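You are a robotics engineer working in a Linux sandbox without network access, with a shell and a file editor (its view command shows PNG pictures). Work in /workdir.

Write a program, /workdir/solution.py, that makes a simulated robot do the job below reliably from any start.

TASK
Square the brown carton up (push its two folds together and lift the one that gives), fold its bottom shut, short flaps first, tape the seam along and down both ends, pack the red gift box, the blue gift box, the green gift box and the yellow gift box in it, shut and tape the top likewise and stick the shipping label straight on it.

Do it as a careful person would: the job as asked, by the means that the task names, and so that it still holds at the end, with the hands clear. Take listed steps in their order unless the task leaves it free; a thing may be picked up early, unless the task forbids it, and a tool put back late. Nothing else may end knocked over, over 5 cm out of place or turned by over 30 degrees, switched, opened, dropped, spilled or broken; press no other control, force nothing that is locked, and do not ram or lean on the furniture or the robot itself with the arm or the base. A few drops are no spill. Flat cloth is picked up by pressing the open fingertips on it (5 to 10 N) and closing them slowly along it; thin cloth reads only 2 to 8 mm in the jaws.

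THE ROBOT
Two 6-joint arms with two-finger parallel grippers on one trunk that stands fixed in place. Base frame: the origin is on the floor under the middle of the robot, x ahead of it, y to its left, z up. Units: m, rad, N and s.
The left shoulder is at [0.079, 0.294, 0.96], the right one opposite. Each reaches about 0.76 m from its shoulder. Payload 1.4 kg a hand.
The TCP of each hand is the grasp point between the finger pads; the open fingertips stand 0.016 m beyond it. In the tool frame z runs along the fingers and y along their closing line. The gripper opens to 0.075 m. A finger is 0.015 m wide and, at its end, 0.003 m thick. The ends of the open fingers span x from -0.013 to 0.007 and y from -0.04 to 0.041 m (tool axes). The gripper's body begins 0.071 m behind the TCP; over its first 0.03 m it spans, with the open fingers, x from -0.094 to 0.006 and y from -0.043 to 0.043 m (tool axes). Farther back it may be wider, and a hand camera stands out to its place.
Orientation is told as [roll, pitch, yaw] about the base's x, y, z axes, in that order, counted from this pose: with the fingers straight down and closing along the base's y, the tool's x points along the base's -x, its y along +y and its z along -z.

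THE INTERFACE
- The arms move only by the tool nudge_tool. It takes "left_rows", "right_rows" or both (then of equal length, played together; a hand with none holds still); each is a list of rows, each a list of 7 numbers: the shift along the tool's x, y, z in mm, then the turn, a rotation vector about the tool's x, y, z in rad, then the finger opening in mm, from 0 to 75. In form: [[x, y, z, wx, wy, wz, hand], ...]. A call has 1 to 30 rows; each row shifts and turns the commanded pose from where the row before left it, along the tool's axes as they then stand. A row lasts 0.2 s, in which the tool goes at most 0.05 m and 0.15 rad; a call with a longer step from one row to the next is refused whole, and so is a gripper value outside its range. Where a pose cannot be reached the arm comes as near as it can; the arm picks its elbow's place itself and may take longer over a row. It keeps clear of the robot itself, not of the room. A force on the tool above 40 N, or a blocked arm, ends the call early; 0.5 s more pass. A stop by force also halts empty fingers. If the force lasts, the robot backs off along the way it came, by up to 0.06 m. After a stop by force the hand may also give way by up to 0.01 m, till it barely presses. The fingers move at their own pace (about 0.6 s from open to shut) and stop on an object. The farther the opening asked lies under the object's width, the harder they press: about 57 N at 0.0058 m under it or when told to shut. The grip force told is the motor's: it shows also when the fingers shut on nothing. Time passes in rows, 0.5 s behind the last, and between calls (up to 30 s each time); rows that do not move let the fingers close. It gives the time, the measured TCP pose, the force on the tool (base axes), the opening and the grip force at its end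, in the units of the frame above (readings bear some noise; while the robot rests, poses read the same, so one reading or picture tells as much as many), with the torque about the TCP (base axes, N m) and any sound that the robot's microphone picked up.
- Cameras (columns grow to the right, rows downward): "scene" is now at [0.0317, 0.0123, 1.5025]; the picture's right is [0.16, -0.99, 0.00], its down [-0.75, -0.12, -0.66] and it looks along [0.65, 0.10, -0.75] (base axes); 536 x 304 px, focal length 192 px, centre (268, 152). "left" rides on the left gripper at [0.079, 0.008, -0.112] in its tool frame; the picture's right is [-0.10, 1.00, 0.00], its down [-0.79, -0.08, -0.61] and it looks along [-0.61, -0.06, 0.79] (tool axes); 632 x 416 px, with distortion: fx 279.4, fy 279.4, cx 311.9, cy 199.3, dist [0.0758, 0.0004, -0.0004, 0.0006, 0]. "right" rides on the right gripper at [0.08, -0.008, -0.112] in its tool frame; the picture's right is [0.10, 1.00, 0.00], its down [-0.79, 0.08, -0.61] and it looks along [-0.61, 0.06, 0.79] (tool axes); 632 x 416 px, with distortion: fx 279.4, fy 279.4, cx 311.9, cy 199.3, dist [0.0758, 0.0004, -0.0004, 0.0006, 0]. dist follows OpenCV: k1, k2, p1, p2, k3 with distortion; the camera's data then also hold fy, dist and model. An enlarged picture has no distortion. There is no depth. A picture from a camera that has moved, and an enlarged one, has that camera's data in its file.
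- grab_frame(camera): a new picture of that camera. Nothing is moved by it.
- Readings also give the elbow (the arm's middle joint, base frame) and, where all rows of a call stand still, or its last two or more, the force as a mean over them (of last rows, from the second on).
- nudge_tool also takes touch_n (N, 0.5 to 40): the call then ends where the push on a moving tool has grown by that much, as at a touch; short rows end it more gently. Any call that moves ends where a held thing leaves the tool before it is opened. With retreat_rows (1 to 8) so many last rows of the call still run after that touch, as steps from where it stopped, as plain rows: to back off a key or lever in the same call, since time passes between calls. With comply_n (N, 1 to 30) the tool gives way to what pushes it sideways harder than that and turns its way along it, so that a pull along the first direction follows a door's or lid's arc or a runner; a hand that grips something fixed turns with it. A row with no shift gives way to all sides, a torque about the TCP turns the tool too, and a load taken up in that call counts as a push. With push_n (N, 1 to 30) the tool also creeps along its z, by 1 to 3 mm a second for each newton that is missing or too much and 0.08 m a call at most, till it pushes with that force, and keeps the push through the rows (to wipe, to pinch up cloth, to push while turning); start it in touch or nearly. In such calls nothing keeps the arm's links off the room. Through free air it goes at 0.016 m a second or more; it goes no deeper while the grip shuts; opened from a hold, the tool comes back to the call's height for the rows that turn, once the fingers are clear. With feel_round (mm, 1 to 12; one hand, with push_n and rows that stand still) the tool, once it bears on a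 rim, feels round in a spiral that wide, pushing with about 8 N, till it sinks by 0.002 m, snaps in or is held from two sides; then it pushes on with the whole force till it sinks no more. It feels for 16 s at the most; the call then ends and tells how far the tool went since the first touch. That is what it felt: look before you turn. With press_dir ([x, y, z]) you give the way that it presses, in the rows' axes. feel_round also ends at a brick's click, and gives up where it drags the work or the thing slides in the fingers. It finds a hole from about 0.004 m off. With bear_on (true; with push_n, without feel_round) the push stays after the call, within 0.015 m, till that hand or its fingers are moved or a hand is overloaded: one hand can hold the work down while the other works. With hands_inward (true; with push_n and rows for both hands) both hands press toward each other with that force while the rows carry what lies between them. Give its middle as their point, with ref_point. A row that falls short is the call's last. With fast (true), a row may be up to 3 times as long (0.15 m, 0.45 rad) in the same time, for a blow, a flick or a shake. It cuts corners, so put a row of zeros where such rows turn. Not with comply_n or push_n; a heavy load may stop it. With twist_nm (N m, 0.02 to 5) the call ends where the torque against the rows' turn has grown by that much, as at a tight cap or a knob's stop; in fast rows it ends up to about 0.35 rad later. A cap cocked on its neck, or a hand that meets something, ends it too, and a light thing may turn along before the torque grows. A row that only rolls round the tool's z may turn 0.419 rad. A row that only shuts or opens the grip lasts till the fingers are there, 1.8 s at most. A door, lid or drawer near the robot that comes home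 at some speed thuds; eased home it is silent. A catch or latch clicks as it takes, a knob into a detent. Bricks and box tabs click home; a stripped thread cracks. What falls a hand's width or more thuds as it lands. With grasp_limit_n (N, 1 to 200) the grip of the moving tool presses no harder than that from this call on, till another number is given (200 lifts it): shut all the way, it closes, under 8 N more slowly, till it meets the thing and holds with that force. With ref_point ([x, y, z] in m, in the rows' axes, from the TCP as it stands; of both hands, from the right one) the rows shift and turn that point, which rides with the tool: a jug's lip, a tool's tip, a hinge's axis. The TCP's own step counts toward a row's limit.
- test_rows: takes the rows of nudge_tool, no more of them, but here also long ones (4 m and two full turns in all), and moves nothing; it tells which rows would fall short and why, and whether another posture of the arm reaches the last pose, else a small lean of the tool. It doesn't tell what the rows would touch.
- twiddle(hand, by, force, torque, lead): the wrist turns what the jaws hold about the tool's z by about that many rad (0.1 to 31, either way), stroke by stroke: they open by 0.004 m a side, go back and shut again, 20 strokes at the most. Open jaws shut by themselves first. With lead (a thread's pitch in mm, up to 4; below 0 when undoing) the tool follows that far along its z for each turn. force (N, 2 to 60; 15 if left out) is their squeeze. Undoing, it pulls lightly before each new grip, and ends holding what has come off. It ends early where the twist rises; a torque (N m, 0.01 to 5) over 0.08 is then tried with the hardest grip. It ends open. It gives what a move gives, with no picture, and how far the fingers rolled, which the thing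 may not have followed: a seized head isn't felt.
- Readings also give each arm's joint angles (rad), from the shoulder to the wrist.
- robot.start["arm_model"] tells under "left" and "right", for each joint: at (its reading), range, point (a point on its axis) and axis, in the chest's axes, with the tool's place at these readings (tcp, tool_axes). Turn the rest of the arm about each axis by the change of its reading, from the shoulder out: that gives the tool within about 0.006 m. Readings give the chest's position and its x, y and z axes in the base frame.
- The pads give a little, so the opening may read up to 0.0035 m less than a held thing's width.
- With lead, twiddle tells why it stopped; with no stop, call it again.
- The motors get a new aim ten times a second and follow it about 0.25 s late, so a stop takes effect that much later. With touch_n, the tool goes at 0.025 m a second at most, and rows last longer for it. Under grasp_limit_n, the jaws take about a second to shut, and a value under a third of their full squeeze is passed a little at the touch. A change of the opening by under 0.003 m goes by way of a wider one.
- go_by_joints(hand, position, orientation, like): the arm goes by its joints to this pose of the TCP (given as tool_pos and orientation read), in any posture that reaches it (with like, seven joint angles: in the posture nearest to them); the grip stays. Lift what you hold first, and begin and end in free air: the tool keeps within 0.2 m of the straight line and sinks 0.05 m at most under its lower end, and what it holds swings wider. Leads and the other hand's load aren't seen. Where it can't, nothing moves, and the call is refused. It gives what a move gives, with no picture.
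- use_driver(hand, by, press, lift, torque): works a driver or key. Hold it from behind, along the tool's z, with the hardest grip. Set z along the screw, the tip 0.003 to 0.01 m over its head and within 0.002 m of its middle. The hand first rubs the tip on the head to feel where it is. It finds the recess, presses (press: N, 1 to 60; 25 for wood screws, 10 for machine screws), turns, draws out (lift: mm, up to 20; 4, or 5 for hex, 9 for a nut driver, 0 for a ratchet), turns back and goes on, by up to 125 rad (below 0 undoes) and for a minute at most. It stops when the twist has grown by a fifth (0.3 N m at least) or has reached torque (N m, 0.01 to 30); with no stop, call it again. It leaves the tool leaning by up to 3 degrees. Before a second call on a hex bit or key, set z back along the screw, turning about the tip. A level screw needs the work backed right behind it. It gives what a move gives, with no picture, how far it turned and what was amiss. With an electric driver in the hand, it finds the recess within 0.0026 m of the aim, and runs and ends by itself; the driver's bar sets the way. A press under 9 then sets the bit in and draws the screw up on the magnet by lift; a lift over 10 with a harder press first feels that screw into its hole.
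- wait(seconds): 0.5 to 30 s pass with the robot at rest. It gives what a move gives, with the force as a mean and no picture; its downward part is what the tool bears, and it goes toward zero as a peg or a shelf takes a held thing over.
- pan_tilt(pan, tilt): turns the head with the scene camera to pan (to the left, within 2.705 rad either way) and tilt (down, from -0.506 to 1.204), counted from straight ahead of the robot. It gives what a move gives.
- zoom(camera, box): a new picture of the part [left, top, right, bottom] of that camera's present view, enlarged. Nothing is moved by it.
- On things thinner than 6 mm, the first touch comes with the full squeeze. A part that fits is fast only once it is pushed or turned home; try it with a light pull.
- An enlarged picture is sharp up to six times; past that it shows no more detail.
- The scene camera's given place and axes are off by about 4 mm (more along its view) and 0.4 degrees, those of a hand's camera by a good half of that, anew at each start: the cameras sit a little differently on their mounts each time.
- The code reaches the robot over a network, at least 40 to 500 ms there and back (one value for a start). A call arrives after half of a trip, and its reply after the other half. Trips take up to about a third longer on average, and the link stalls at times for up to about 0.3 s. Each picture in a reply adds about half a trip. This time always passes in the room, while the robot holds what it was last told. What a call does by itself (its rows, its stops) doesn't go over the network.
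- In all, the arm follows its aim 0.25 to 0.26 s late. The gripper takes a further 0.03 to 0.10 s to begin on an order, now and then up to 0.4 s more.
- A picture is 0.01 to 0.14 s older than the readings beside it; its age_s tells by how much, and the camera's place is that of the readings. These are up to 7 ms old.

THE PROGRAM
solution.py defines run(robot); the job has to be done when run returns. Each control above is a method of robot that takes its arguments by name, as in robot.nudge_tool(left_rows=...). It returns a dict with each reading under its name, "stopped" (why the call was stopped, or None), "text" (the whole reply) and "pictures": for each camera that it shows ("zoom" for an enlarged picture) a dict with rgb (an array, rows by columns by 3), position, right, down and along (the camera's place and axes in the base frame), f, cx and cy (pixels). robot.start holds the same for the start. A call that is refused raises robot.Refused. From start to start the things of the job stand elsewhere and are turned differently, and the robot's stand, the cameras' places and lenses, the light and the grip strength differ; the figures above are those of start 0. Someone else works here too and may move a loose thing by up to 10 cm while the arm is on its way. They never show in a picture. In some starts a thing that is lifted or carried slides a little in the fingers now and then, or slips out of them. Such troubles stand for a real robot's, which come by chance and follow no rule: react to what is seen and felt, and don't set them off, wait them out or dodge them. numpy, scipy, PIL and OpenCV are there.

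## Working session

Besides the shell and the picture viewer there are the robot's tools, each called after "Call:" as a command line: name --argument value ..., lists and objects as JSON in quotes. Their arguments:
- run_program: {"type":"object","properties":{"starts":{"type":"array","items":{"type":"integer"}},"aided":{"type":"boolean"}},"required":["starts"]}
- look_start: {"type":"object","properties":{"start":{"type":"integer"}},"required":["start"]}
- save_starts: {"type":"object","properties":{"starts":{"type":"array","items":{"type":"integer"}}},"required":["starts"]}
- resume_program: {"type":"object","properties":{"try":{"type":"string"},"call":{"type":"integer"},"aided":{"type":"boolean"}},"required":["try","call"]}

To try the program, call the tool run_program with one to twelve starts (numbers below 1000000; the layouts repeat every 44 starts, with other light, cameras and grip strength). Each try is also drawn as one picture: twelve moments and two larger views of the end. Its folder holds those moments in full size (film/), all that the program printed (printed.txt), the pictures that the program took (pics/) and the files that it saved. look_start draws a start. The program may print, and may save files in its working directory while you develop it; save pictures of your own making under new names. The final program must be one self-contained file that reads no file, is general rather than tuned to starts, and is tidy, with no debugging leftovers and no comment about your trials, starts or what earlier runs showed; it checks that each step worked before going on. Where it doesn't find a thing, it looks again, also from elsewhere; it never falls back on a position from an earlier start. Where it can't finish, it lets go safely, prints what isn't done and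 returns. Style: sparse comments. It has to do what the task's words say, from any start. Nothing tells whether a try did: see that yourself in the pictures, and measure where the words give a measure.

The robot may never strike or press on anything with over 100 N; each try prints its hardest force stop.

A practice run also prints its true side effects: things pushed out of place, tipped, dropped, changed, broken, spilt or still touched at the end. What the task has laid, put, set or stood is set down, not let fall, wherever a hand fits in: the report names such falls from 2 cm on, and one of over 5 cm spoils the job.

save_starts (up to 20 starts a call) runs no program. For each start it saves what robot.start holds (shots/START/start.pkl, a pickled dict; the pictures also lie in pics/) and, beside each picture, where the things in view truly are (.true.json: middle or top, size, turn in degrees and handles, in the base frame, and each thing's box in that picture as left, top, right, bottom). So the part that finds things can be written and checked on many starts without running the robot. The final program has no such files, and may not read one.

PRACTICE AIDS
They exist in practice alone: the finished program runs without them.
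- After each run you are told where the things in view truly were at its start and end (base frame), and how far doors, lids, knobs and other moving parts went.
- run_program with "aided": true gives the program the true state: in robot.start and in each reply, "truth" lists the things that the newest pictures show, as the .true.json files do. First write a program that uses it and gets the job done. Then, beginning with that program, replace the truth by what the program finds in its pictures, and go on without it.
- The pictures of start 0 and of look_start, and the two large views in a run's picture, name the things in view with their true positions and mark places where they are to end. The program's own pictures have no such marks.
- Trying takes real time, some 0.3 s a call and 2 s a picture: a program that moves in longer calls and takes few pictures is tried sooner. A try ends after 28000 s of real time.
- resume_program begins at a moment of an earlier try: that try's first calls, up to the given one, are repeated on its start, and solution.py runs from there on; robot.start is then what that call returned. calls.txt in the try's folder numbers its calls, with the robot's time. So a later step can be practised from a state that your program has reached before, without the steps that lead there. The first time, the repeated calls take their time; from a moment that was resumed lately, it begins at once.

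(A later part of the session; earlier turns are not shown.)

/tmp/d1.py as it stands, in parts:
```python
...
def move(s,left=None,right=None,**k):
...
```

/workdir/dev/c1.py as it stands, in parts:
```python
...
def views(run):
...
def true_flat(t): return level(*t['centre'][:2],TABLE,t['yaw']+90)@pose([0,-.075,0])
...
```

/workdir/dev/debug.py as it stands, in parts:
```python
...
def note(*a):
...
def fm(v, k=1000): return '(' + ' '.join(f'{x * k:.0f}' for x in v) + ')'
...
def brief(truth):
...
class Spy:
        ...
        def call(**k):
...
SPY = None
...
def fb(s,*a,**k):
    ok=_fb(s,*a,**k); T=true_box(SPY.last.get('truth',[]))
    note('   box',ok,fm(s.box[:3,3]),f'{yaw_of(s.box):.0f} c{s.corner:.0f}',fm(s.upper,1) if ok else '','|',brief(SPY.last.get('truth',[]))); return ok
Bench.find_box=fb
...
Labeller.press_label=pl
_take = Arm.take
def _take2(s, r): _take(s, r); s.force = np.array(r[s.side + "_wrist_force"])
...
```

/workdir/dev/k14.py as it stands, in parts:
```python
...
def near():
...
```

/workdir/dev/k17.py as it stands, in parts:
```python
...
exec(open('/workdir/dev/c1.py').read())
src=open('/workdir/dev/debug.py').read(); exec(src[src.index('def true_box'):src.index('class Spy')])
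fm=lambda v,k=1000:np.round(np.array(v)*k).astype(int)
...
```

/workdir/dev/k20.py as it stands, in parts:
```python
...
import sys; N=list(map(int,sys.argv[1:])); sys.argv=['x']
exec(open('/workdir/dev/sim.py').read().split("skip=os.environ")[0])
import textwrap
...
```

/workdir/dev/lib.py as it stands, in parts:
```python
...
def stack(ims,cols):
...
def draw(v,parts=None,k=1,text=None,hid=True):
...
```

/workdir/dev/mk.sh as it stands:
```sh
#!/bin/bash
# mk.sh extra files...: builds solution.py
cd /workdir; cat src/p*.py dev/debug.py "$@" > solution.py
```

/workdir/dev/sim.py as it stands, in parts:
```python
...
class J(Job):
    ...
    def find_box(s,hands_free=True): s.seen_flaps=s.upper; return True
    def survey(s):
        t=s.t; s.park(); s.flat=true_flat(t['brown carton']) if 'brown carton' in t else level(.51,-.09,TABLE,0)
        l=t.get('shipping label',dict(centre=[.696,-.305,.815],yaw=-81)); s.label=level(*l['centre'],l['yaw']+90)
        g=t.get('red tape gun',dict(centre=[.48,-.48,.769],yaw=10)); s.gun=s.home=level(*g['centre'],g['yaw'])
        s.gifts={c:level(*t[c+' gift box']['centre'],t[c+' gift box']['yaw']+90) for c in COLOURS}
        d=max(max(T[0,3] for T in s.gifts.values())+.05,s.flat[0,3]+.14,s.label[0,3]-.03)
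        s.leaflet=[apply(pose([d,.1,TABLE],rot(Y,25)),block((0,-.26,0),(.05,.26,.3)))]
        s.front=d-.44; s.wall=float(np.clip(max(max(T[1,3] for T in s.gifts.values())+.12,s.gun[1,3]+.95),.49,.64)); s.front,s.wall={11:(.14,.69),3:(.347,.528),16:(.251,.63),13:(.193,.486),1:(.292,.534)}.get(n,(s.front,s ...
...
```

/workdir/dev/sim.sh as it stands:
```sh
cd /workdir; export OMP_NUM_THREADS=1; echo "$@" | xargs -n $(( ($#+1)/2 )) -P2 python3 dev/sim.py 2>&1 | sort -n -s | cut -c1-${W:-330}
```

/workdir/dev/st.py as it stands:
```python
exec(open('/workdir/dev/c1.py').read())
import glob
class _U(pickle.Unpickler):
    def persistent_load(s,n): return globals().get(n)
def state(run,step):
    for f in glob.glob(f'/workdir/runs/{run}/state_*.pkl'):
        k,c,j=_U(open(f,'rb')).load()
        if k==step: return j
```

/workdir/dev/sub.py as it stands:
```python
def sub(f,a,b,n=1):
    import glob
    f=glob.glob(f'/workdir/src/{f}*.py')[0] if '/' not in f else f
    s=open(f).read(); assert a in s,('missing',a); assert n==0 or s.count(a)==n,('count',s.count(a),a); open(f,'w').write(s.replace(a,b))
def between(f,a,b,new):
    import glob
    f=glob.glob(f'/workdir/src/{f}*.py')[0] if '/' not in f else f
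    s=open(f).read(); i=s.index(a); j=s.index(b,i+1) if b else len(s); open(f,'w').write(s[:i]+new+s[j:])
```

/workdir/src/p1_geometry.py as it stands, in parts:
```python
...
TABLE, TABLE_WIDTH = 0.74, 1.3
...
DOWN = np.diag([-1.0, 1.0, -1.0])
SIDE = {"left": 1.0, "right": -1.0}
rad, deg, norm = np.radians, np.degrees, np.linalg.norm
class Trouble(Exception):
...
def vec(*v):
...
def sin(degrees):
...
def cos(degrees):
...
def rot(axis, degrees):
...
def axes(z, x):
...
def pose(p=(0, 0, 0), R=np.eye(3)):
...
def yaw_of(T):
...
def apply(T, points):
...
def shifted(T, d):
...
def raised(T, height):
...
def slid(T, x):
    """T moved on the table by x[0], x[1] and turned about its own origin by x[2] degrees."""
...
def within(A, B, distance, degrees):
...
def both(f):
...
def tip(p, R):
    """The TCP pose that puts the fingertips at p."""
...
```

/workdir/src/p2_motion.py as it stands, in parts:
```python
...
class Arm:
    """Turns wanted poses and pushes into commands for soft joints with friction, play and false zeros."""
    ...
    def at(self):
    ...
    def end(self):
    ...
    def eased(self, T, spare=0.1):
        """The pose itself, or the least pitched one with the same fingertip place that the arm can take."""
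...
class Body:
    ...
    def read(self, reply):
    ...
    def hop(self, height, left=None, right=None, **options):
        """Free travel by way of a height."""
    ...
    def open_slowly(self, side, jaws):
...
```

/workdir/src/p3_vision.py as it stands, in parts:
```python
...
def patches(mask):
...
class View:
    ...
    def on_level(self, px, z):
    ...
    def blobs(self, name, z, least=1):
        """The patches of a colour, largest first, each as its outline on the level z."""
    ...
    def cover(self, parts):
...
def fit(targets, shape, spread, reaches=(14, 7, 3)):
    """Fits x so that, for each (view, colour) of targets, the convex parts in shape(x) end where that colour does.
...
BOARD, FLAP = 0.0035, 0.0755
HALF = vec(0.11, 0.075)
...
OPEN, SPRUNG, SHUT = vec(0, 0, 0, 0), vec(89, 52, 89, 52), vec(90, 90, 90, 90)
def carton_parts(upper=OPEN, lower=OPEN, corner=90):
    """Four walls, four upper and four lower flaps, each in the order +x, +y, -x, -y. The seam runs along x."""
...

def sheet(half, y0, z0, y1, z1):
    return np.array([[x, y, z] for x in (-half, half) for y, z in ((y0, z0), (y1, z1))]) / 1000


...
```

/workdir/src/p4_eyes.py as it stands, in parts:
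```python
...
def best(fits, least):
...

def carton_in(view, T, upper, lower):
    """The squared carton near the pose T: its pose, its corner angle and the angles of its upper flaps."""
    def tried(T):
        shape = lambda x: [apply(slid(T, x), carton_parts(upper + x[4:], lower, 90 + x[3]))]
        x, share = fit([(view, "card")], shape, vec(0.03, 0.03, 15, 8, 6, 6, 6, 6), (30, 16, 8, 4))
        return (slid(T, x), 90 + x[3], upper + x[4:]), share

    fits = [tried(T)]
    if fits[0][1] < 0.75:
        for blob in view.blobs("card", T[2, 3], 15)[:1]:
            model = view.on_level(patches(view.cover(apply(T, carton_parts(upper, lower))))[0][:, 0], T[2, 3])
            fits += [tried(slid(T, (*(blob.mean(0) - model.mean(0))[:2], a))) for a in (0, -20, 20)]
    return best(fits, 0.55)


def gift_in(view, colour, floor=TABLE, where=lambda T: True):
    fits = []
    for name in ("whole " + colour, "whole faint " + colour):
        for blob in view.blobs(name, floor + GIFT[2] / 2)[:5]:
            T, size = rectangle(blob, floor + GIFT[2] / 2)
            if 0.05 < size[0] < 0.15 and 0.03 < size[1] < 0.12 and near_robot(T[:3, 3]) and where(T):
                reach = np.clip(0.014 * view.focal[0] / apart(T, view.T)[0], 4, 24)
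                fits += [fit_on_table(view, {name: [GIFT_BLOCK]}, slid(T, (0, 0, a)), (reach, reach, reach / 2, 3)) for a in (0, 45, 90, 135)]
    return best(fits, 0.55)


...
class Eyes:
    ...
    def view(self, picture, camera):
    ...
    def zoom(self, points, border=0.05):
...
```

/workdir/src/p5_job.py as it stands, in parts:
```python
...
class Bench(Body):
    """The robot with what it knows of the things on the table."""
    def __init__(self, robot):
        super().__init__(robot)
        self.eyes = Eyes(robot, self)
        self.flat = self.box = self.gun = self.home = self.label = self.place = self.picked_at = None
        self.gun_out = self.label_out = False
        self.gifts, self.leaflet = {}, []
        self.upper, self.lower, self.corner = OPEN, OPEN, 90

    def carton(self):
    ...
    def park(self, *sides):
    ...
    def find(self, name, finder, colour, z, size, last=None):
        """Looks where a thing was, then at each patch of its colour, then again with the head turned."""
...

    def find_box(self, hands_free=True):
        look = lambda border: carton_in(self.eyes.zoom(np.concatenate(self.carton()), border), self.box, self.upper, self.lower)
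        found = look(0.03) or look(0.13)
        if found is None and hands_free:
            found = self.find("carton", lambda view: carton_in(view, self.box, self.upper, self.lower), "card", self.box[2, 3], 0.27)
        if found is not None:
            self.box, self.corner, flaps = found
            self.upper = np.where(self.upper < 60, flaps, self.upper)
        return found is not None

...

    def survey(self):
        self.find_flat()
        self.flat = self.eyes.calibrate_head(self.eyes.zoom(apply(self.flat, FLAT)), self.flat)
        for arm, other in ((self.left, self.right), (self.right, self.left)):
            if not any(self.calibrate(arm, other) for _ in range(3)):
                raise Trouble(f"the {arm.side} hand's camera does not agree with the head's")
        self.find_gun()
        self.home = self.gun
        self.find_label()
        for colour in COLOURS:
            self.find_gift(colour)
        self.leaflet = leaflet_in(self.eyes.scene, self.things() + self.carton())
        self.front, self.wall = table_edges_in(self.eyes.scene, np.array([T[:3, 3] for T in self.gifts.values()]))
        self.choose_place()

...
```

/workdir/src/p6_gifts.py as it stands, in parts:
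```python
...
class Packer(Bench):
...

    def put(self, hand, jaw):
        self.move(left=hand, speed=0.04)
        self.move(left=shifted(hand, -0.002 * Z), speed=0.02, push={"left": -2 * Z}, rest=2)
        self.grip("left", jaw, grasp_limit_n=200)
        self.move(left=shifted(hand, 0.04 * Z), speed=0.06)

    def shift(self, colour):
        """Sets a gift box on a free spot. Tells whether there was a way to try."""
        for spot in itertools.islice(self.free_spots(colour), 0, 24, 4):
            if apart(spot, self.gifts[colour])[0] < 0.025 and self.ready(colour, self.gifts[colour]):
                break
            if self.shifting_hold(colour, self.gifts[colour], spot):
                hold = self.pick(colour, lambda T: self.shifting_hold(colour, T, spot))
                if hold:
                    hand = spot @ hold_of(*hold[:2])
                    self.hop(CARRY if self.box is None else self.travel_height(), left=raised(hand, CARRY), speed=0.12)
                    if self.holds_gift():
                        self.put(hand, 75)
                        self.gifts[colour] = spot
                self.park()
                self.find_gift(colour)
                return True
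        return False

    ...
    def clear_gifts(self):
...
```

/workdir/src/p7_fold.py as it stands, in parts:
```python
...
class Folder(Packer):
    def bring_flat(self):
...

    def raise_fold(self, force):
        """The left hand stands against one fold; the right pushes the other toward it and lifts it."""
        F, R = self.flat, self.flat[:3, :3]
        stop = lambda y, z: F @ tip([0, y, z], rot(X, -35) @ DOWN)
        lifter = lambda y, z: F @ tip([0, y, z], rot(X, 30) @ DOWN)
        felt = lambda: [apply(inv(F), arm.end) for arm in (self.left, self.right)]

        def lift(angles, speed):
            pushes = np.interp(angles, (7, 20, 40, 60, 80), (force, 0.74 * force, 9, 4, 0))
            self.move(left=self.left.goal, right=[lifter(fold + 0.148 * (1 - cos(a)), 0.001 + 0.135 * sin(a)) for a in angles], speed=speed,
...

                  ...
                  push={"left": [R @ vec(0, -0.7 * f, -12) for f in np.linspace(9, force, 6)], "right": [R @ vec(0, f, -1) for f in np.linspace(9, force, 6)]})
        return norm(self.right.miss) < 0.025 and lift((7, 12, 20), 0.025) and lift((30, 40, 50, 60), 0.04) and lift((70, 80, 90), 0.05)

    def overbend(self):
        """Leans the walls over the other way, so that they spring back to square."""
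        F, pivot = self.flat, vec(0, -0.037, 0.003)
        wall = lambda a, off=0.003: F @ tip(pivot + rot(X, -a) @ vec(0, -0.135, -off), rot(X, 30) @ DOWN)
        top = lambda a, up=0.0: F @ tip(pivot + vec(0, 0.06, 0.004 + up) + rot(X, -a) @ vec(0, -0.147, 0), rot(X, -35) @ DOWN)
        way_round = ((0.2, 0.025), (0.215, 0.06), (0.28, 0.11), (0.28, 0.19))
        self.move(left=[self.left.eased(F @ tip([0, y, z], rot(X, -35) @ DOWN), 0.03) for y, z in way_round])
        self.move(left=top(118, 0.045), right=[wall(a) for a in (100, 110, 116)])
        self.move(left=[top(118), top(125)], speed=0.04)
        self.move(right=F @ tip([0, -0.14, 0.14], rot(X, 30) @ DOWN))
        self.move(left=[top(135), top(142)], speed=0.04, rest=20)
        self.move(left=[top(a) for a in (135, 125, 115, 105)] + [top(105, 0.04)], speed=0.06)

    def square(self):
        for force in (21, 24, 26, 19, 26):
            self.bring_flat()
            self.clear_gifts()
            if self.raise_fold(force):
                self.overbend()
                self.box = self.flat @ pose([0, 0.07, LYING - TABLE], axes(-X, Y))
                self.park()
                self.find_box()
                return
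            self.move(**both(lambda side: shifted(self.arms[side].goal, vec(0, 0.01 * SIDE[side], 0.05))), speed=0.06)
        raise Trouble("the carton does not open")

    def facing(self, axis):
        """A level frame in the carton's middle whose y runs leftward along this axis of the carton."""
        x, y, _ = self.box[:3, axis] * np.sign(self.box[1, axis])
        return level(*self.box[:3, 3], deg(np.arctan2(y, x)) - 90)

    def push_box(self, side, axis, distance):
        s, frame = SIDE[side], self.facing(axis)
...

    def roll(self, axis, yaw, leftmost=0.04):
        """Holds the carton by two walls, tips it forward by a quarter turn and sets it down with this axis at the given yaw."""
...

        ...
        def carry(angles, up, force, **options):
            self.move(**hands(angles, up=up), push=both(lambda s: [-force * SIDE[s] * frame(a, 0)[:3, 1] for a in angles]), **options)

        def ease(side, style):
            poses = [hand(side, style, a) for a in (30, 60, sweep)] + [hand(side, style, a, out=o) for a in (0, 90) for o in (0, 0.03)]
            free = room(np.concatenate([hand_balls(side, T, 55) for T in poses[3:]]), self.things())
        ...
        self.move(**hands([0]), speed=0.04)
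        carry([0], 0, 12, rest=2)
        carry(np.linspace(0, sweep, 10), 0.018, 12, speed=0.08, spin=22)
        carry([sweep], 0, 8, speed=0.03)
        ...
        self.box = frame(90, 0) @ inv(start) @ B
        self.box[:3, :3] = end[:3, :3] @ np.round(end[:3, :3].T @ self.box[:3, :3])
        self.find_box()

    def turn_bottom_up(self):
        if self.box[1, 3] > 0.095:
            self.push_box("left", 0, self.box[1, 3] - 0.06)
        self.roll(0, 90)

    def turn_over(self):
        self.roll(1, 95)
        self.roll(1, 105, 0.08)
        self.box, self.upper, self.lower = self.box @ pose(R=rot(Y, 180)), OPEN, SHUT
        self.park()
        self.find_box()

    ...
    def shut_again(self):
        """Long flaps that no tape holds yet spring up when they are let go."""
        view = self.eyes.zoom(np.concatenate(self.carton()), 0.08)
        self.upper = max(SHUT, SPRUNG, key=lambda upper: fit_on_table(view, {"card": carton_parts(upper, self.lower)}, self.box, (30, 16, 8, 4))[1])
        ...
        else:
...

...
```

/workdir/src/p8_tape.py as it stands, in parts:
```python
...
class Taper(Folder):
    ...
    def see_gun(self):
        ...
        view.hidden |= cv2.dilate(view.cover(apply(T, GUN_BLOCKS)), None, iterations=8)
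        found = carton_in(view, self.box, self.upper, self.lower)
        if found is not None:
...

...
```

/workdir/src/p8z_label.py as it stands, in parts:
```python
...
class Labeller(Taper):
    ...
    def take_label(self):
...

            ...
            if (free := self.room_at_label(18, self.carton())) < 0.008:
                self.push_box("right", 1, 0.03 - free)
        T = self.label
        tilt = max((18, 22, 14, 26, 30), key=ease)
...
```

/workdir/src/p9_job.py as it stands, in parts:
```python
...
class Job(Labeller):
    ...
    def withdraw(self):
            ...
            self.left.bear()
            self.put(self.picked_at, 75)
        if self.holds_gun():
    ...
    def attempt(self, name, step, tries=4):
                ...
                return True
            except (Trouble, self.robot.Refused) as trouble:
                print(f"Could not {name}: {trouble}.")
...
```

```bash
cd /workdir; cp -r src src_bak_055; cat > /tmp/e.py <<'E'
exec(open('/workdir/dev/sub.py').read())
between('p4','def carton_in(','def gift_in(','''def carton_fits(view, T, parts, spread):
    """Fits of the shape parts(x) on the table near the pose T, each as ((pose, x), share)."""
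    def tried(T):
        x, share = fit([(view, "card")], lambda x: [apply(slid(T, x), parts(x[3:]))], vec(0.03, 0.03, 15, *spread), (30, 16, 8, 4))
        return (slid(T, x), x[3:]), share

    fits, expected = [tried(T)], apply(T, parts(np.zeros(len(spread))))
    if fits[0][1] < 0.75:
        z = expected[..., 2].mean()
        for blob, outline in zip(view.blobs("card", z, 15)[:1], patches(view.cover(expected))):
            fits += [tried(slid(T, (*(blob.mean(0) - view.on_level(outline[:, 0], z).mean(0))[:2], a))) for a in (0, -20, 20)]
    return fits


def tube_in(view, flat):
    """The lying carton: the pose that it would have if it were pressed flat, and the angle by which it stands open."""
    fits = []
    for angle in (90, 4, 30, 60):
        if best(fits, 0.8) is None:
            parts = lambda x: apply(lying(angle + x[0]), carton_parts(corner=angle + x[0]))
            fits += [((T, angle + x[0]), share) for (T, x), share in carton_fits(view, flat, parts, [15])]
    return best(fits, 0.55)


def carton_in(view, poses, upper, lower):
    """The squared carton near the best of these poses: its pose and the angles of its upper flaps."""
    parts = lambda x: carton_parts(upper + x[1:], lower, 90 + x[0])
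    return best([((found, upper + x[1:]), share) for T in poses for (found, x), share in carton_fits(view, T, parts, (8, 6, 6, 6, 6))], 0.55)


''')
sub('p3','''def sheet(half''','''def lying(angle):
    """The pose of the carton, opened by this angle, in the frame of the flat one."""
    return pose([0, 0.072 - HALF[1] * cos(angle), BOARD + HALF[1] * sin(angle)], axes(-X, Y))


def sheet(half''')
E
python3 /tmp/e.py; cat dev/lib.py | head -20; cat > dev/c22.py <<'E'
# tube finder on recorded views: run:call[:dx,dy]
exec(open('/workdir/dev/st.py').read())
import time
for a in sys.argv[1:]:
    run,c=a.split(':'); c=int(c); j=state(run,3); V=[v for v in views(run) if v.camera=='scene']
    if c==0: c=int([l for l in open(f'/workdir/runs/{run}/notes.txt') if l.startswith('== 3 ')][0].split('@')[1].split()[0])
    v=[v for v in V if v.rec['call']<=c][-1]; t=time.time(); r=tube_in(v,j.flat); T=v.truth
    w=[T[k]['now'] for k in T if k.endswith(('left wall','right wall'))]
    print(run,v.rec['call'],v.rec['by'],r and (r[0][:2,3].round(3),round(yaw_of(r[0])),round(r[1])),'true',true_flat(T['brown carton'])[:2,3].round(3) if 'brown carton' in T else '',w[:1],f'{time.time()-t:.1f}s',flush=True)
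E
python3 dev/c22.py 055_start18:{123,140,141,145,159} 055_start11:{156,165} 055_start16:182 055_start{1,3,9,10,13,14}:0
```

```text
import glob,pickle,json,os,sys
for _f in sorted(glob.glob('/workdir/src/p*.py')): exec(compile(open(_f).read(),_f,'exec'))
np.set_printoptions(precision=4, suppress=True, linewidth=170)
def stack(ims,cols):
    h=max(i.shape[0] for i in ims); w=max(i.shape[1] for i in ims); rows=(len(ims)+cols-1)//cols
    M=np.zeros((rows*h,cols*w,3),np.uint8)
    for k,i in enumerate(ims): M[k//cols*h:k//cols*h+i.shape[0],k%cols*w:k%cols*w+i.shape[1]]=i
    return M
def loadall(f):
    out=[]
    with open(f,'rb') as h:
        while True:
            try: out.append(pickle.load(h))
            except EOFError: return out
def truth0(n):
    T={}
    for f in glob.glob(f'/workdir/shots/{n}/pics/*.true.json'):
        for t in json.load(open(f))['things']: T[t['name']]=t
    return T
def draw(v,parts=None,k=1,text=None,hid=True):
055_start18 123 find:902 (array([ 0.417, -0.077]), 2, 3) true  [] 0.7s
055_start18 140 find_box:932 (array([ 0.423, -0.021]), 2, 32) true [ 0.424 -0.03 ] [] 1.3s
055_start18 141 find_box:932 (array([ 0.423, -0.021]), 2, 32) true [ 0.424 -0.03 ] [] 0.7s
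055_start18 145 <genexpr>:908 (array([ 0.457, -0.023]), 2, -2) true  [] 0.6s
055_start18 159 face:836 (array([0.422, 0.03 ]), -9, 25) true [0.418 0.021] [] 1.0s
055_start11 156 find_box:932 (array([0.374, 0.013]), 1, 58) true [0.377 0.015] [58.0] 1.3s
055_start11 165 find_box:932 (array([0.405, 0.131]), 0, 37) true [0.406 0.133] [37.1] 1.2s
055_start16 182 find_box:932 (array([ 0.404, -0.001]), 2, 74) true [ 0.403 -0.002] [73.8] 1.9s
055_start1 151 find_box:932 (array([ 0.422, -0.071]), 1, 90) true  [90.2] 0.1s
055_start3 129 find_box:932 (array([ 0.423, -0.076]), 0, 91) true [ 0.421 -0.074] [90.4] 0.1s
055_start9 138 find_box:932 (array([ 0.42 , -0.074]), -1, 91) true  [90.5] 0.1s
055_start10 124 find_box:932 (array([ 0.425, -0.064]), -2, 91) true  [90.5] 0.1s
055_start13 147 find_box:932 (array([ 0.402, -0.048]), -1, 90) true  [90.4] 0.1s
055_start14 150 find_box:932 (array([ 0.422, -0.043]), -2, 78) true  [89.6] 1.9s
```

```bash
cd /workdir; sed -n '20,40p' dev/lib.py; rm -f /tmp/a.png; cat > /tmp/k.py <<'E'
exec(open('/workdir/dev/st.py').read())
run='055_start14'; j=state(run,3); v=[v for v in views(run) if v.camera=='scene' and v.rec['call']<=150][-1]; ims=[]
for angle in (90,60):
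    parts = lambda x: apply(lying(angle + x[0]), carton_parts(corner=angle + x[0]))
    F=carton_fits(v,j.flat,parts,[15]); print([(T[:2,3].round(3),round(angle+x[0]),round(s,2)) for (T,x),s in F])
    (T,x),s=max(F,key=lambda f:f[1]); ims.append(draw(v,apply(T,parts(x))))
cv2.imwrite('/tmp/a.png',stack(ims,2))
E
python3 /tmp/k.py
```

```text
def draw(v,parts=None,k=1,text=None,hid=True):
    im=np.clip(v.rgb[...,::-1],0,255).astype(np.uint8).copy()
    if hid: im[(v.hidden>0)&(cv2.erode(v.hidden,None)==0)]=(255,0,255)
    im=cv2.resize(im,None,fx=k,fy=k,interpolation=cv2.INTER_CUBIC if k>1 else cv2.INTER_AREA)
    if parts is not None:
        for p in v.outline(parts)[2]: cv2.circle(im,tuple(np.round(p*k-.5).astype(int).tolist()),1,(0,255,0),-1)
    if text: cv2.putText(im,text,(3,12),0,.42,(0,0,0),3); cv2.putText(im,text,(3,12),0,.42,(0,255,255),1)
    return im
def show(ims,cols): cv2.imwrite('/workdir/m.png',stack(ims,cols))
[(array([ 0.421, -0.072]), 89, np.float64(0.74)), (array([ 0.421, -0.072]), 89, np.float64(0.73)), (array([ 0.42 , -0.095]), 98, np.float64(0.69)), (array([ 0.422, -0.062]), 85, np.float64(0.72))]
[(array([ 0.422, -0.049]), 80, np.float64(0.74)), (array([ 0.423, -0.046]), 79, np.float64(0.77)), (array([ 0.422, -0.047]), 79, np.float64(0.74)), (array([ 0.423, -0.047]), 79, np.float64(0.76))]
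```

View /tmp/a.png

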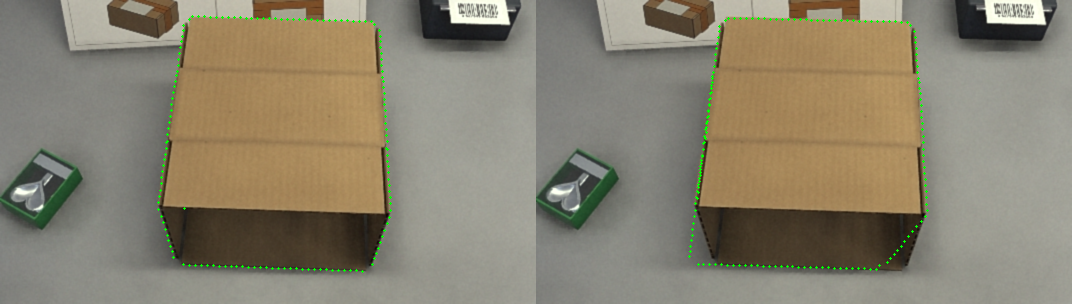

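```bash
cd /workdir; cat > /tmp/e.py <<'E'
exec(open('/workdir/dev/sub.py').read())
sub('p4','''fits += [((T, angle + x[0]), share) for (T, x), share in carton_fits(view, flat, parts, [15])]
    return best(fits, 0.55)''','''fits += [((T, angle + x[0]), share + 0.07 * (angle == 90)) for (T, x), share in carton_fits(view, flat, parts, [15])]
    return best(fits, 0.6)''')
sub('p5','''self.upper, self.lower, self.corner = OPEN, OPEN, 90''','''self.upper, self.lower, self.opening = OPEN, OPEN, 0''')
between('p5','''    def find_box(self''','''    def survey(''','''    def find_tube(self):
        self.park()
        self.flat, self.opening = self.find("carton", lambda view: tube_in(view, self.flat), "card", TABLE + 0.06, 0.27, shifted(self.flat, 0.06 * Z))
        self.box = self.flat @ lying(self.opening) if self.opening > 12 else None

    def find_box(self, *other_ways, hands_free=True):
        finder = lambda view: carton_in(view, [self.box, *other_ways], self.upper, self.lower)
        found = finder(self.eyes.zoom(self.carton(), 0.03)) or finder(self.eyes.zoom(self.carton(), 0.13))
        if found is None and hands_free:
            found = self.find("carton", finder, "card", self.box[2, 3], 0.27)
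        if found is not None:
            self.box, self.upper = found[0], np.where(self.upper < 60, found[1], self.upper)
        return found is not None

    def confirm_box(self):
        """A last look, with the hands already near."""
        found = carton_in(self.eyes.zoom(self.carton(), 0.1), [self.box], self.upper, self.lower)
        if found is not None and not within(found[0], self.box, 0.016, 8):
            raise Trouble("the carton is no longer where it was")

''')
sub('p8_','carton_in(view, self.box, self.upper','carton_in(view, [self.box], self.upper')
sub('p7','self.eyes.zoom(np.concatenate(self.carton()), 0.08)','self.eyes.zoom(self.carton(), 0.08)')
sub('p7','''        stop = lambda y, z: F @ tip([0, y, z], rot(X, -35) @ DOWN)
        lifter = lambda y, z: F @ tip([0, y, z], rot(X, 30) @ DOWN)
''','')
sub('p7','''        F, R = self.flat, self.flat[:3, :3]
''','''        F, R, stop, lifter = self.flat, self.flat[:3, :3], self.stop, self.lifter
''')
sub('p7','''    def raise_fold(self''','''    def stop(self, y, z):
        return self.flat @ tip([0, y, z], rot(X, -35) @ DOWN)

    def lifter(self, y, z):
        return self.flat @ tip([0, y, z], rot(X, 30) @ DOWN)

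    def raise_fold(self''')
sub('p7','(force, 0.74 * force, 9, 4, 0))','(force, 0.74 * force, 9, 4, 1))')
sub('p7','''lift((70, 80, 90), 0.05)
''','''lift((70, 80, 91), 0.05)

    def raise_again(self):
        """The same for a carton that has sprung back part of the way."""
        arc = lambda a, back=0.0: self.lifter(-0.04 - 0.148 * cos(a) - back, 0.135 * sin(a) - 0.012)
        self.hop(TABLE + 0.2, left=self.stop(0.21, 0.025), right=arc(self.opening, 0.03), jaw=0, exact=True)
        self.move(left=[self.stop(0.205, 0.004), self.stop(0.188, 0.003), self.stop(0.188, 0)], speed=0.02, push={"left": [0 * Z, 0 * Z, -10 * Z]})
        self.move(right=[arc(a) for a in np.linspace(self.opening, 95, 7)], speed=0.03, push={"right": self.flat[:3, 1]}, rest=25)
        return norm(self.right.miss) < 0.035
''')
between('p7','''    def overbend(self''','''    def facing(''','''    def overbend(self):
        """Leans the walls over the other way, so that they spring back to square. Pressing down keeps their foot from sliding."""
        wall = lambda a: self.lifter(*(vec(0, -0.037, 0.003) + rot(X, -a) @ vec(0, -0.135, -0.003))[1:])
        top = lambda a, up=0.0: self.stop(0.023 - 0.147 * cos(a), 0.007 + 0.147 * sin(a) + up)
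        way_round = [self.left.eased(self.stop(y, z), 0.03) for y, z in ((0.2, 0.025), (0.215, 0.06), (0.28, 0.11), (0.28, 0.19))]
        self.move(left=way_round, right=self.right.goal, push={"right": -4 * Z})
        self.move(left=top(118, 0.045), right=[wall(a) for a in (100, 110, 116)], push={"right": [-3 * Z, -Z, 0 * Z]})
        self.move(left=[top(118), top(125)], speed=0.04)
        self.move(right=self.lifter(-0.14, 0.14))
        self.move(left=[top(135), top(142)], speed=0.04, rest=20)
        self.move(left=[top(a) for a in (135, 125, 115, 105)] + [top(105, 0.04)], speed=0.06)

    def square(self):
        for force in (21, 24, 26, 19, 26, 24):
            self.find_tube()
            if self.opening > 72 and self.box[1, 3] > 0.095:
                self.push_box("left", 0, self.box[1, 3] - 0.06, 0.006)
                self.find_tube()
            if self.opening > 72:
                self.find_box()
                return
            if self.box is None:
                self.bring_flat()
                self.clear_gifts()
            if self.raise_fold(force) if self.box is None else self.raise_again():
                self.overbend()
            else:
                self.move(**both(lambda side: shifted(self.arms[side].goal, vec(0, 0.02 * SIDE[side], 0.05))), speed=0.06)
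            self.box = self.flat @ lying(90)
        raise Trouble("the carton does not open")

''')
between('p7','''    def push_box(self''','''    def roll(''','''    def push_box(self, side, axis, distance, height):
        s, frame = SIDE[side], shifted(self.facing(axis), (TABLE - self.box[2, 3]) * Z)
        pusher = lambda d, up=0.0: frame @ tip([0, s * (HALF[axis] + 0.008 - d), height + up], rot(X, -35 * s) @ DOWN)
        self.hop(TABLE + 0.17, **{side: [pusher(-0.02, 0.07), pusher(-0.02, 0.025)]}, jaw=0, exact=True)
        self.move(**{side: [pusher(-0.015), pusher(distance)]}, speed=0.03)
        self.move(**{side: pusher(distance - 0.03, 0.03)}, speed=0.05)
        self.box, self.flat = (shifted(T, -s * distance * frame[:3, 1]) for T in (self.box, self.flat))
        self.park()

''')
sub('p7','''        if self.box[1, 3] > 0.095:
            self.push_box("left", 0, self.box[1, 3] - 0.06)
        self.roll(0, 90)
''','''        if self.box[2, 2] < 0.5:
            self.roll(0, 90)
''')
sub('p7','''        self.roll(1, 95)
        self.roll(1, 105, 0.08)
        self.box, self.upper, self.lower = self.box @ pose(R=rot(Y, 180)), OPEN, SHUT
''','''        if self.upper.min() == 90:
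            if self.box[2, 2] > 0.5:
                self.roll(1, 95)
            if self.box[2, 2] > -0.5:
                self.roll(1, 105, 0.08)
            self.box, self.upper, self.lower = self.box @ pose(R=rot(Y, 180)), OPEN, SHUT
''')
sub('p8z','''                self.push_box("right", 1, 0.03 - free)
''','''                self.push_box("right", 1, 0.035 - free, 0.045)
                self.find_box()
''')
E
python3 /tmp/e.py; grep -h "roll:12\(90\|91\|92\)" runs/055_start{1,3,9,10,12,13,14,16,17,19}/notes.txt | sed 's/.*roll:\([0-9]*\) l([^)]*) e(\([^)]*\)).* r([^)]*) e(\([^)]*\)).*/\1 \2 \3/' | awk '{d=$6-$3; if(d>m[$1])m[$1]=d; if(!($1 in n)||d<n[$1])n[$1]=d} END{for(k in m)print k,n[k],m[k]}'
```

```text
1290 2 10
1291 4 13
1292 3 11
```

```bash
cd /workdir; cat > /tmp/e.py <<'E'
exec(open('/workdir/dev/sub.py').read())
sub('p7','''for a in angles]), **options)

        def ease''','''for a in angles]), **options)
            return (self.right.miss - self.left.miss)[1] < 0.035

        def ease''')
sub('p7','''        carry([0], 0, 12, rest=2)
        carry(np.linspace(0, sweep, 10)''','''        if not carry([0], 0, 12, rest=2):
            raise Trouble("the carton is not between the hands")
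        held = carry(np.linspace(0, sweep, 10)''')
sub('p7','''np.round(end[:3, :3].T @ self.box[:3, :3])
        self.find_box()
''','''np.round(end[:3, :3].T @ self.box[:3, :3])
        self.find_box(*[] if held else [B])
        if abs(self.box[2, 2] - B[2, 2]) < 0.5:
            raise Trouble("the carton has slipped out of the hands")
''')
between('p6','''    def put(self''','''    def shift(''','''    def put(self, hand):
        self.move(left=hand, speed=0.04)
        self.move(left=shifted(hand, -0.002 * Z), speed=0.02, push={"left": -2 * Z}, rest=2)
        self.move(left=raised(hand, self.left.at[2, 3]), exact=True)
        self.open_slowly("left", (50, 54, 58, 62, 68, 75))
        self.move(left=shifted(hand, 0.04 * Z), speed=0.06, grasp_limit_n=200)

''')
sub('p6','self.put(hand, 75)','self.put(hand)')
sub('p9','self.put(self.picked_at, 75)','self.put(self.picked_at)')
sub('p9','except (Trouble, self.robot.Refused) as trouble','except Exception as trouble')
sub('/workdir/dev/debug.py',"c{s.corner:.0f}","")
sub('/workdir/dev/sim.py',"    def survey(s):","    def find_tube(s): s.park(); s.opening=0 if s.box is None else 90\n    def survey(s):")
sub('/workdir/dev/debug.py',"_take = Arm.take","""_ft=Bench.find_tube
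def ft(s): _ft(s); note('   tube',fm(s.flat[:3,3]),f'{yaw_of(s.flat):.0f} open {s.opening:.0f} |',brief(SPY.last.get('truth',[])))
Bench.find_tube=ft
_take = Arm.take""")
E
python3 /tmp/e.py; W=700 bash dev/sim.sh 11 16 7 2; grep -B3 -A12 "held thing left" runs/055_start1/notes.txt | cut -c1-150 | head -50
```

```text
2 [ 0.42 -0.  ] bgr []rbgy 1037s 387c cpu9  take_label:26/rfeeder-7 take_label:29/rfeeder3
7 [0.42 0.01] ybr []rbgy 1052s 397c cpu9  take_label:26/rfeeder-8 take_label:29/rfeeder2
11 [0.37 0.08] gbry []rbgy 1136s 426c cpu11  roll:150/lmargin14 inch:150/Gfit-1 take_label:26/rfeeder-8 take_label:29/rfeeder2
16 [0.39 0.09] ybrg []rbgy 1129s 431c cpu10  park:31/wall-116 raise_fold:52/rgun2 roll:158/rgun0 take_label:26/rfeeder-7 take_label:29/rfeeder3
 #71 pick:1043 l(359 191 757) e(-2 -1 -2) F(-0 0 0) w75 B(460 -76 717) y0 t90 w2
 #72 pick:1045 l(358 191 757) e(-2 -0 -2) F(-2 0 1) w56 B(460 -76 717) y0 t90 w2
 #73 pick:1048 l(357 191 805) e(-3 -0 -5) F(-0 0 -4) w56 B(460 -76 717) y0 t90 w2
   > stopped in row 9 (left hand): the held thing left the tool; the commanded pose is now the measured one
 #76 shift:1069 l(358 279 807) e(1 -1 -0) F(1 0 -0) w0 B(466 -72 736) y102 t79 w2
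 #77 shift:1069 l(349 466 808) e(0 -2 -2) F(-3 -1 0) w0 
 #78 park:898 l(343 359 1162) e(-2 -1 -3) F(-1 0 -2) w0 
   found green gift box (358 218 756) 66
 #80 pick:1034 l(365 218 832) e(7 -1 3) F(-0 1 1) w75 B(460 -76 717) y0 t90 w2
 #82 pick:1041 l(359 221 787) e(-2 -1 -2) F(-0 -2 0) w75 B(460 -76 717) y0 t90 w2
 #83 pick:1042 l(357 221 788) e(-3 -0 -1) F(-0 -0 -1) w75 B(460 -76 717) y0 t90 w2
 #84 pick:1042 l(360 220 788) e(-1 -1 -1) F(1 -0 -0) w75 B(460 -76 717) y0 t90 w2
 #85 pick:1043 l(358 221 757) e(-3 -0 -2) F(-1 0 -0) w75 B(460 -76 717) y0 t90 w2
 #86 pick:1045 l(358 221 757) e(-2 -0 -2) F(-1 -0 0) w56 B(460 -76 717) y0 t90 w2
 #87 pick:1048 l(356 221 806) e(-4 0 -4) F(-0 0 -3) w56 B(460 -76 717) y0 t90 w2
 #88 shift:1069 l(348 466 806) e(-1 -2 -3) F(-2 -2 -1) w56 
--
 #375 pick:1042 l(361 462 787) e(-3 -3 -2) F(-1 -1 0) w75 B(379 44 787) y90 t0 w87 b[- 90 90 90]
 #376 pick:1043 l(361 462 758) e(-3 -3 -1) F(-0 -1 0) w75 B(379 44 787) y90 t0 w87 b[- 90 90 90]
 #377 pick:1045 l(361 463 757) e(-3 -2 -2) F(0 -0 0) w56 B(379 44 787) y90 t0 w87 b[- 90 90 90]
   > stopped in row 4 (left hand): the held thing left the tool; the commanded pose is now the measured one
 #380 pick:1048 l(360 462 807) e(0 0 0) F(-0 -0 -0) w0 B(379 44 787) y90 t0 w87 b[- 90 90 90]
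 #381 pick:1048 l(362 463 808) e(-3 -2 -0) F(-3 -2 1) w0 B(379 44 787) y90 t0 w87 b[- 90 90 90]
 #382 park:898 l(344 361 1164) e(-1 1 -0) F(0 1 2) w0 B(379 44 788) y90 t0 w87
   box True (377 47 787) 89 c93 (-0 0 -0 0) | B(379 44 787) y90 t0 w87
   found green gift box (353 461 756) -0
 #385 pick:1034 l(372 459 823) e(-1 -2 -6) F(1 -0 2) w75 B(379 44 787) y90 t0 w87 b[- 90 90 90]
 #387 pick:1041 l(373 463 787) e(-0 -3 -2) F(0 0 0) w75 B(379 44 787) y90 t0 w87 b[- 90 90 90]
 #388 pick:1042 l(372 463 788) e(-1 -3 -1) F(0 -1 0) w75 B(379 44 787) y90 t0 w87 b[- 90 90 90]
 #389 pick:1042 l(374 464 787) e(1 -2 -2) F(-0 0 0) w75 B(379 44 787) y90 t0 w87 b[- 90 90 90]
 #390 pick:1043 l(371 463 756) e(-2 -3 -3) F(0 -2 -0) w75 B(379 44 787) y90 t0 w87 b[- 90 90 90]
 #391 pick:1045 l(371 463 756) e(-2 -3 -3) F(-1 -1 0) w56 B(379 44 787) y90 t0 w87 b[- 90 90 90]
 #392 pick:1048 l(373 464 803) e(0 -2 -5) F(-1 -0 -3) w56 B(379 44 787) y90 t0 w87 b[- 90 90 90]
```

```bash
cd /workdir; grep "^== [23]" runs/055_start11/notes.txt; echo 'FIRST, UPTO = 2, 5' > dev/x11.py; bash dev/mk.sh dev/x11.py
```

```text
== 2 square the carton @123 228s
== 3 stand it bottom up @151 298s
```

Call:
resume_program --try "055_start18" --call 146 --aided true

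```text
start 18: the program ran to its end; ended at 394 s after 77 calls; force stops 0; side effects: none; picture: runs/057_start18/film.png
truly, at the start (base frame, m): brown carton middle [0.439, -0.082, 0.742], turned -66.0 degrees; red gift box middle [0.575, 0.373, 0.756], turned 149.0 degrees; brown carton inside top [0.403, -0.097, 0.818], turned -66.0 degrees; blue gift box middle [0.401, 0.245, 0.756], turned 33.0 degrees; green gift box middle [0.677, 0.068, 0.756], turned 125.0 degrees; yellow gift box middle [0.508, 0.123, 0.756], turned -36.0 degrees; shipping label middle [0.749, -0.417, 0.815], turned -74.0 degrees; brown carton front bottom flap middle [0.362, -0.115, 0.742], turned to 0.0 degrees (shut 90.0, open 0.0); brown carton left bottom flap middle [0.352, -0.082, 0.748], turned to 0.0 degrees (shut 90.0, open 0.0); brown carton back bottom flap middle [0.422, -0.252, 0.751], turned to 0.0 degrees (shut 90.0, open 0.0); brown carton left wall middle [0.425, -0.049, 0.748], turned to 2.0 degrees (shut 90.0, open 0.0); brown carton back wall middle [0.499, -0.219, 0.751], turned to 178.0 degrees (shut 90.0, open 0.0); brown carton front top flap middle [0.516, -0.048, 0.742], turned to 0.0 degrees (shut 90.0, open 0.0); brown carton left top flap middle [0.498, -0.017, 0.748], turned to 0.0 degrees (shut 90.0, open 0.0); brown carton back top flap middle [0.576, -0.185, 0.751], turned to 0.0 degrees (shut 90.0, open 0.0); red tape gun middle [0.518, -0.532, 0.769], turned -3.0 degrees
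truly, at the end (base frame, m): brown carton middle [0.422, 0.335, 0.766], turned -94.0 degrees; red gift box middle [0.595, 0.402, 0.756], turned 121.0 degrees; brown carton inside top [0.4, 0.336, 0.849], turned -94.0 degrees; blue gift box middle [0.345, 0.411, 0.756], turned 90.0 degrees; green gift box middle [0.472, 0.471, 0.756], turned 86.0 degrees; yellow gift box middle [0.343, 0.321, 0.756], turned -89.0 degrees; shipping label middle [0.749, -0.417, 0.815], turned -74.0 degrees; brown carton left bottom flap middle [0.354, 0.382, 0.816], turned to 0.3 degrees (shut 90.0, open 0.0); brown carton back bottom flap middle [0.345, 0.203, 0.846], turned to 0.1 degrees (shut 90.0, open 0.0); brown carton left wall middle [0.432, 0.377, 0.8], turned to 23.9 degrees (shut 90.0, open 0.0); brown carton front bottom flap middle [0.341, 0.34, 0.784], turned to 0.1 degrees (shut 90.0, open 0.0); brown carton back wall middle [0.427, 0.197, 0.829], turned to 156.1 degrees (shut 90.0, open 0.0); brown carton right bottom flap middle [0.339, 0.161, 0.812], turned to 0.0 degrees (shut 90.0, open 0.0); brown carton left top flap middle [0.51, 0.372, 0.783], turned to 0.4 degrees (shut 90.0, open 0.0); brown carton back top flap middle [0.509, 0.192, 0.811], turned to 0.0 degrees (shut 90.0, open 0.0); brown carton right wall middle [0.417, 0.156, 0.796], turned to 23.9 degrees (shut 90.0, open 0.0)
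truly, parts that move: brown carton front bottom flap turns from 90 (shut) to 0 (open) degrees: 0 at the start, 0 to 0.1 on the way, 0.1 at the end; brown carton left bottom flap turns from 90 (shut) to 0 (open) degrees: 0 at the start, 0 to 0.3 on the way, 0.3 at the end; brown carton back bottom flap turns from 90 (shut) to 0 (open) degrees: 0 at the start, 0 to 0.1 on the way, 0.1 at the end; brown carton left wall turns from 90 (shut) to 0 (open) degrees: 2 at the start, 2 to 91.2 on the way, 23.9 at the end; brown carton back wall turns from 90 (shut) to 0 (open) degrees: 178 at the start, 88.8 to 178 on the way, 156.1 at the end; brown carton front top flap turns from 90 (shut) to 0 (open) degrees: 0 at the start, 0 to 0 on the way, 0 at the end; brown carton left top flap turns from 90 (shut) to 0 (open) degrees: 0 at the start, 0 to 0.4 on the way, 0.4 at the end; brown carton back top flap turns from 90 (shut) to 0 (open) degrees: 0 at the start, 0 to 0 on the way, 0 at the end
Could not square the carton: the left hand cannot reach its work.
Could not square the carton: the carton is not to be seen.
Could not square the carton: the left hand cannot reach its work.
GAVE UP at 2
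```

```bash
cd /workdir; head -42 runs/057_start18/notes.txt | cut -c1-170
```

```text
resumed /workdir/runs/055_start18/state_253.50_0.329.pkl 253.5
== 2 square the carton @146 254s
   tube (423 -21 740) 2 open 32 | 
 #148 raise_again:1247 l(414 191 762) e(-3 2 -3) F(-0 -0 -0) w0 r(424 -219 794) e(-6 -3 -5) F(-1 -0 -1) w0 B(422 -18 784) y92 t90 w32
 #149 raise_again:1248 l(415 184 739) e(-2 17 -1) F(1 7 18) w0 B(422 -18 784) y92 t90 w32
 #151 raise_again:1249 r(427 -51 862) e(2 -3 -1) F(-4 -2 1) w0 B(424 61 820) y93 t90 w87
 #152 overbend:1257 l(417 263 925) e(3 4 -5) F(1 -0 -1) w0 r(430 -59 850) e(6 -11 -12) F(-1 -2 1) w0 B(424 93 795) y92 t90 w47 thud
 #153 overbend:1258 l(422 71 920) e(2 0 -2) F(-4 2 0) w0 r(425 -9 858) e(2 -7 -8) F(-4 -2 -1) w0 B(423 85 780) y92 t90 w35
 #154 overbend:1259 l(419 87 864) e(-1 1 -4) F(-0 -0 1) w0 B(423 90 787) y90 t90 w35
 #155 overbend:1260 r(426 -164 875) e(-2 -3 -5) F(1 -1 -1) w0 B(423 90 787) y90 t90 w35
 #156 overbend:1261 l(418 119 835) e(-1 2 -3) F(0 -0 2) w0 B(421 91 779) y87 t97 w35
 #157 overbend:1262 l(422 43 925) e(1 3 -4) F(-0 1 -1) w0 B(423 85 780) y92 t90 w35
 #158 park:918 l(347 358 1164) e(2 -2 -1) F(0 -0 2) w0 r(346 -362 1162) e(0 -2 -2) F(1 -0 2) w0 B(422 107 783) y91 t90 w35
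   tube (424 89 740) 2 open 34 | B(422 107 783) y91 t90 w35
 #160 raise_again:1247 l(413 301 759) e(-4 1 -6) F(0 -1 -0) w0 r(427 -105 798) e(-3 -2 -6) F(0 -0 -1) w0 B(423 94 786) y91 t90 w35
 #161 raise_again:1248 l(418 284 741) e(1 7 1) F(0 4 13) w0 B(423 94 786) y91 t90 w35
 #163 raise_again:1249 r(426 58 860) e(1 -5 -2) F(-5 -3 1) w0 B(421 166 820) y92 t90 w91
 #164 overbend:1257 l(418 370 929) e(3 1 -1) F(-0 -0 -2) w0 r(422 47 842) e(-3 -16 -21) F(-4 -2 0) w0 B(427 187 823) y86 t98 w57
 #165 overbend:1258 l(421 182 918) e(0 1 -4) F(4 1 1) w0 r(427 101 859) e(3 -8 -6) F(-5 -4 -0) w0 B(430 238 833) y83 t102 w60
 #166 overbend:1259 l(418 190 871) e(-2 -7 3) F(0 -0 4) w0 B(429 258 814) y82 t102 w38
 #167 overbend:1260 r(429 -53 874) e(1 -3 -6) F(5 1 -1) w0 B(429 257 813) y82 t102 w38
 #168 overbend:1261 l(416 224 838) e(-3 -4 1) F(-0 -1 2) w0 B(425 261 797) y80 t103 w24
 #169 overbend:1262 l(422 153 926) e(0 2 -3) F(0 -0 -2) w0 B(425 261 797) y80 t103 w24
 #170 park:918 l(347 361 1162) e(1 1 -2) F(-0 0 2) w0 r(350 -361 1162) e(4 -1 -3) F(2 0 2) w0 B(420 263 789) y76 t113 w24
   tube (436 277 740) -5 open 19 | B(420 263 789) y76 t113 w24
FAILED square the carton Trouble('the left hand cannot reach its work') square:1276 raise_again:1247 hop:437 swing:429 move:384
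 #176 withdraw:1832 l(347 363 1161) e(0 3 -1) F(0 -1 2) w15 B(420 263 789) y76 t113 w24
 #177 withdraw:1832 r(351 -362 1162) e(1 -1 1) F(0 0 2) w15 B(420 263 789) y76 t113 w24
   box True (394 208 768) 86  (0 0 -1 0) | B(420 263 789) y76 t113 w24
   tube (451 281 740) -4 open 11 | B(420 263 789) y76 t113 w24
FAILED square the carton Trouble('the carton is not to be seen') square:1274 bring_flat:1195 find_flat:936 ff:1987 find:932
 #215 withdraw:1832 l(346 367 1158) e(-1 4 -3) F(1 -1 1) w30 B(420 263 789) y76 t113 w24
 #216 withdraw:1832 r(353 -364 1159) e(2 -1 -1) F(1 0 3) w30 B(420 263 789) y76 t113 w24
   tube (437 277 740) -5 open 19 | B(420 263 789) y76 t113 w24
FAILED square the carton Trouble('the left hand cannot reach its work') square:1276 raise_again:1247 hop:437 swing:429 move:384
 #222 withdraw:1832 l(345 371 1158) e(-1 4 -0) F(0 -0 2) w45 B(420 263 789) y76 t113 w24
 #223 withdraw:1832 r(356 -365 1157) e(2 -1 -1) F(-0 1 2) w45 B(420 263 789) y76 t113 w24
```

```bash
cd /workdir; cat > /tmp/e.py <<'E'
exec(open('/workdir/dev/sub.py').read())
between('p7','''    def raise_again(self''','''    def overbend(''','''    def raise_again(self):
        """The same for a carton that has sprung back part of the way."""
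        arc = lambda a, back=0.0, up=0.0: self.lifter(-0.021 - 0.15 * cos(a) - back, 0.004 + 0.15 * sin(a) + up)
        self.hop(TABLE + 0.2, left=self.stop(0.193, 0.04), right=arc(self.opening, 0.015, 0.04), jaw={"left": 0, "right": 44}, exact=True)
        self.move(left=[self.stop(0.191, 0)] * 2, right=arc(self.opening, 0.015), speed=0.03, push={"left": [0 * Z, -10 * Z]})
        self.move(right=[arc(a) for a in np.linspace(self.opening, 94, 7)] + [arc(94, up=-0.015)], speed=0.03, rest=1)
        return norm(self.right.miss) < 0.035

''')
sub('p7','''right=[wall(a) for a in (100, 110, 116)], push={"right": [-3 * Z, -Z, 0 * Z]})''','''right=[wall(a) for a in (100, 110, 116)], jaw={"left": 0, "right": 11}, push={"right": [-2 * Z, 0 * Z]})''')
E
python3 /tmp/e.py; bash dev/mk.sh dev/x11.py
```

```text
(no output)
```

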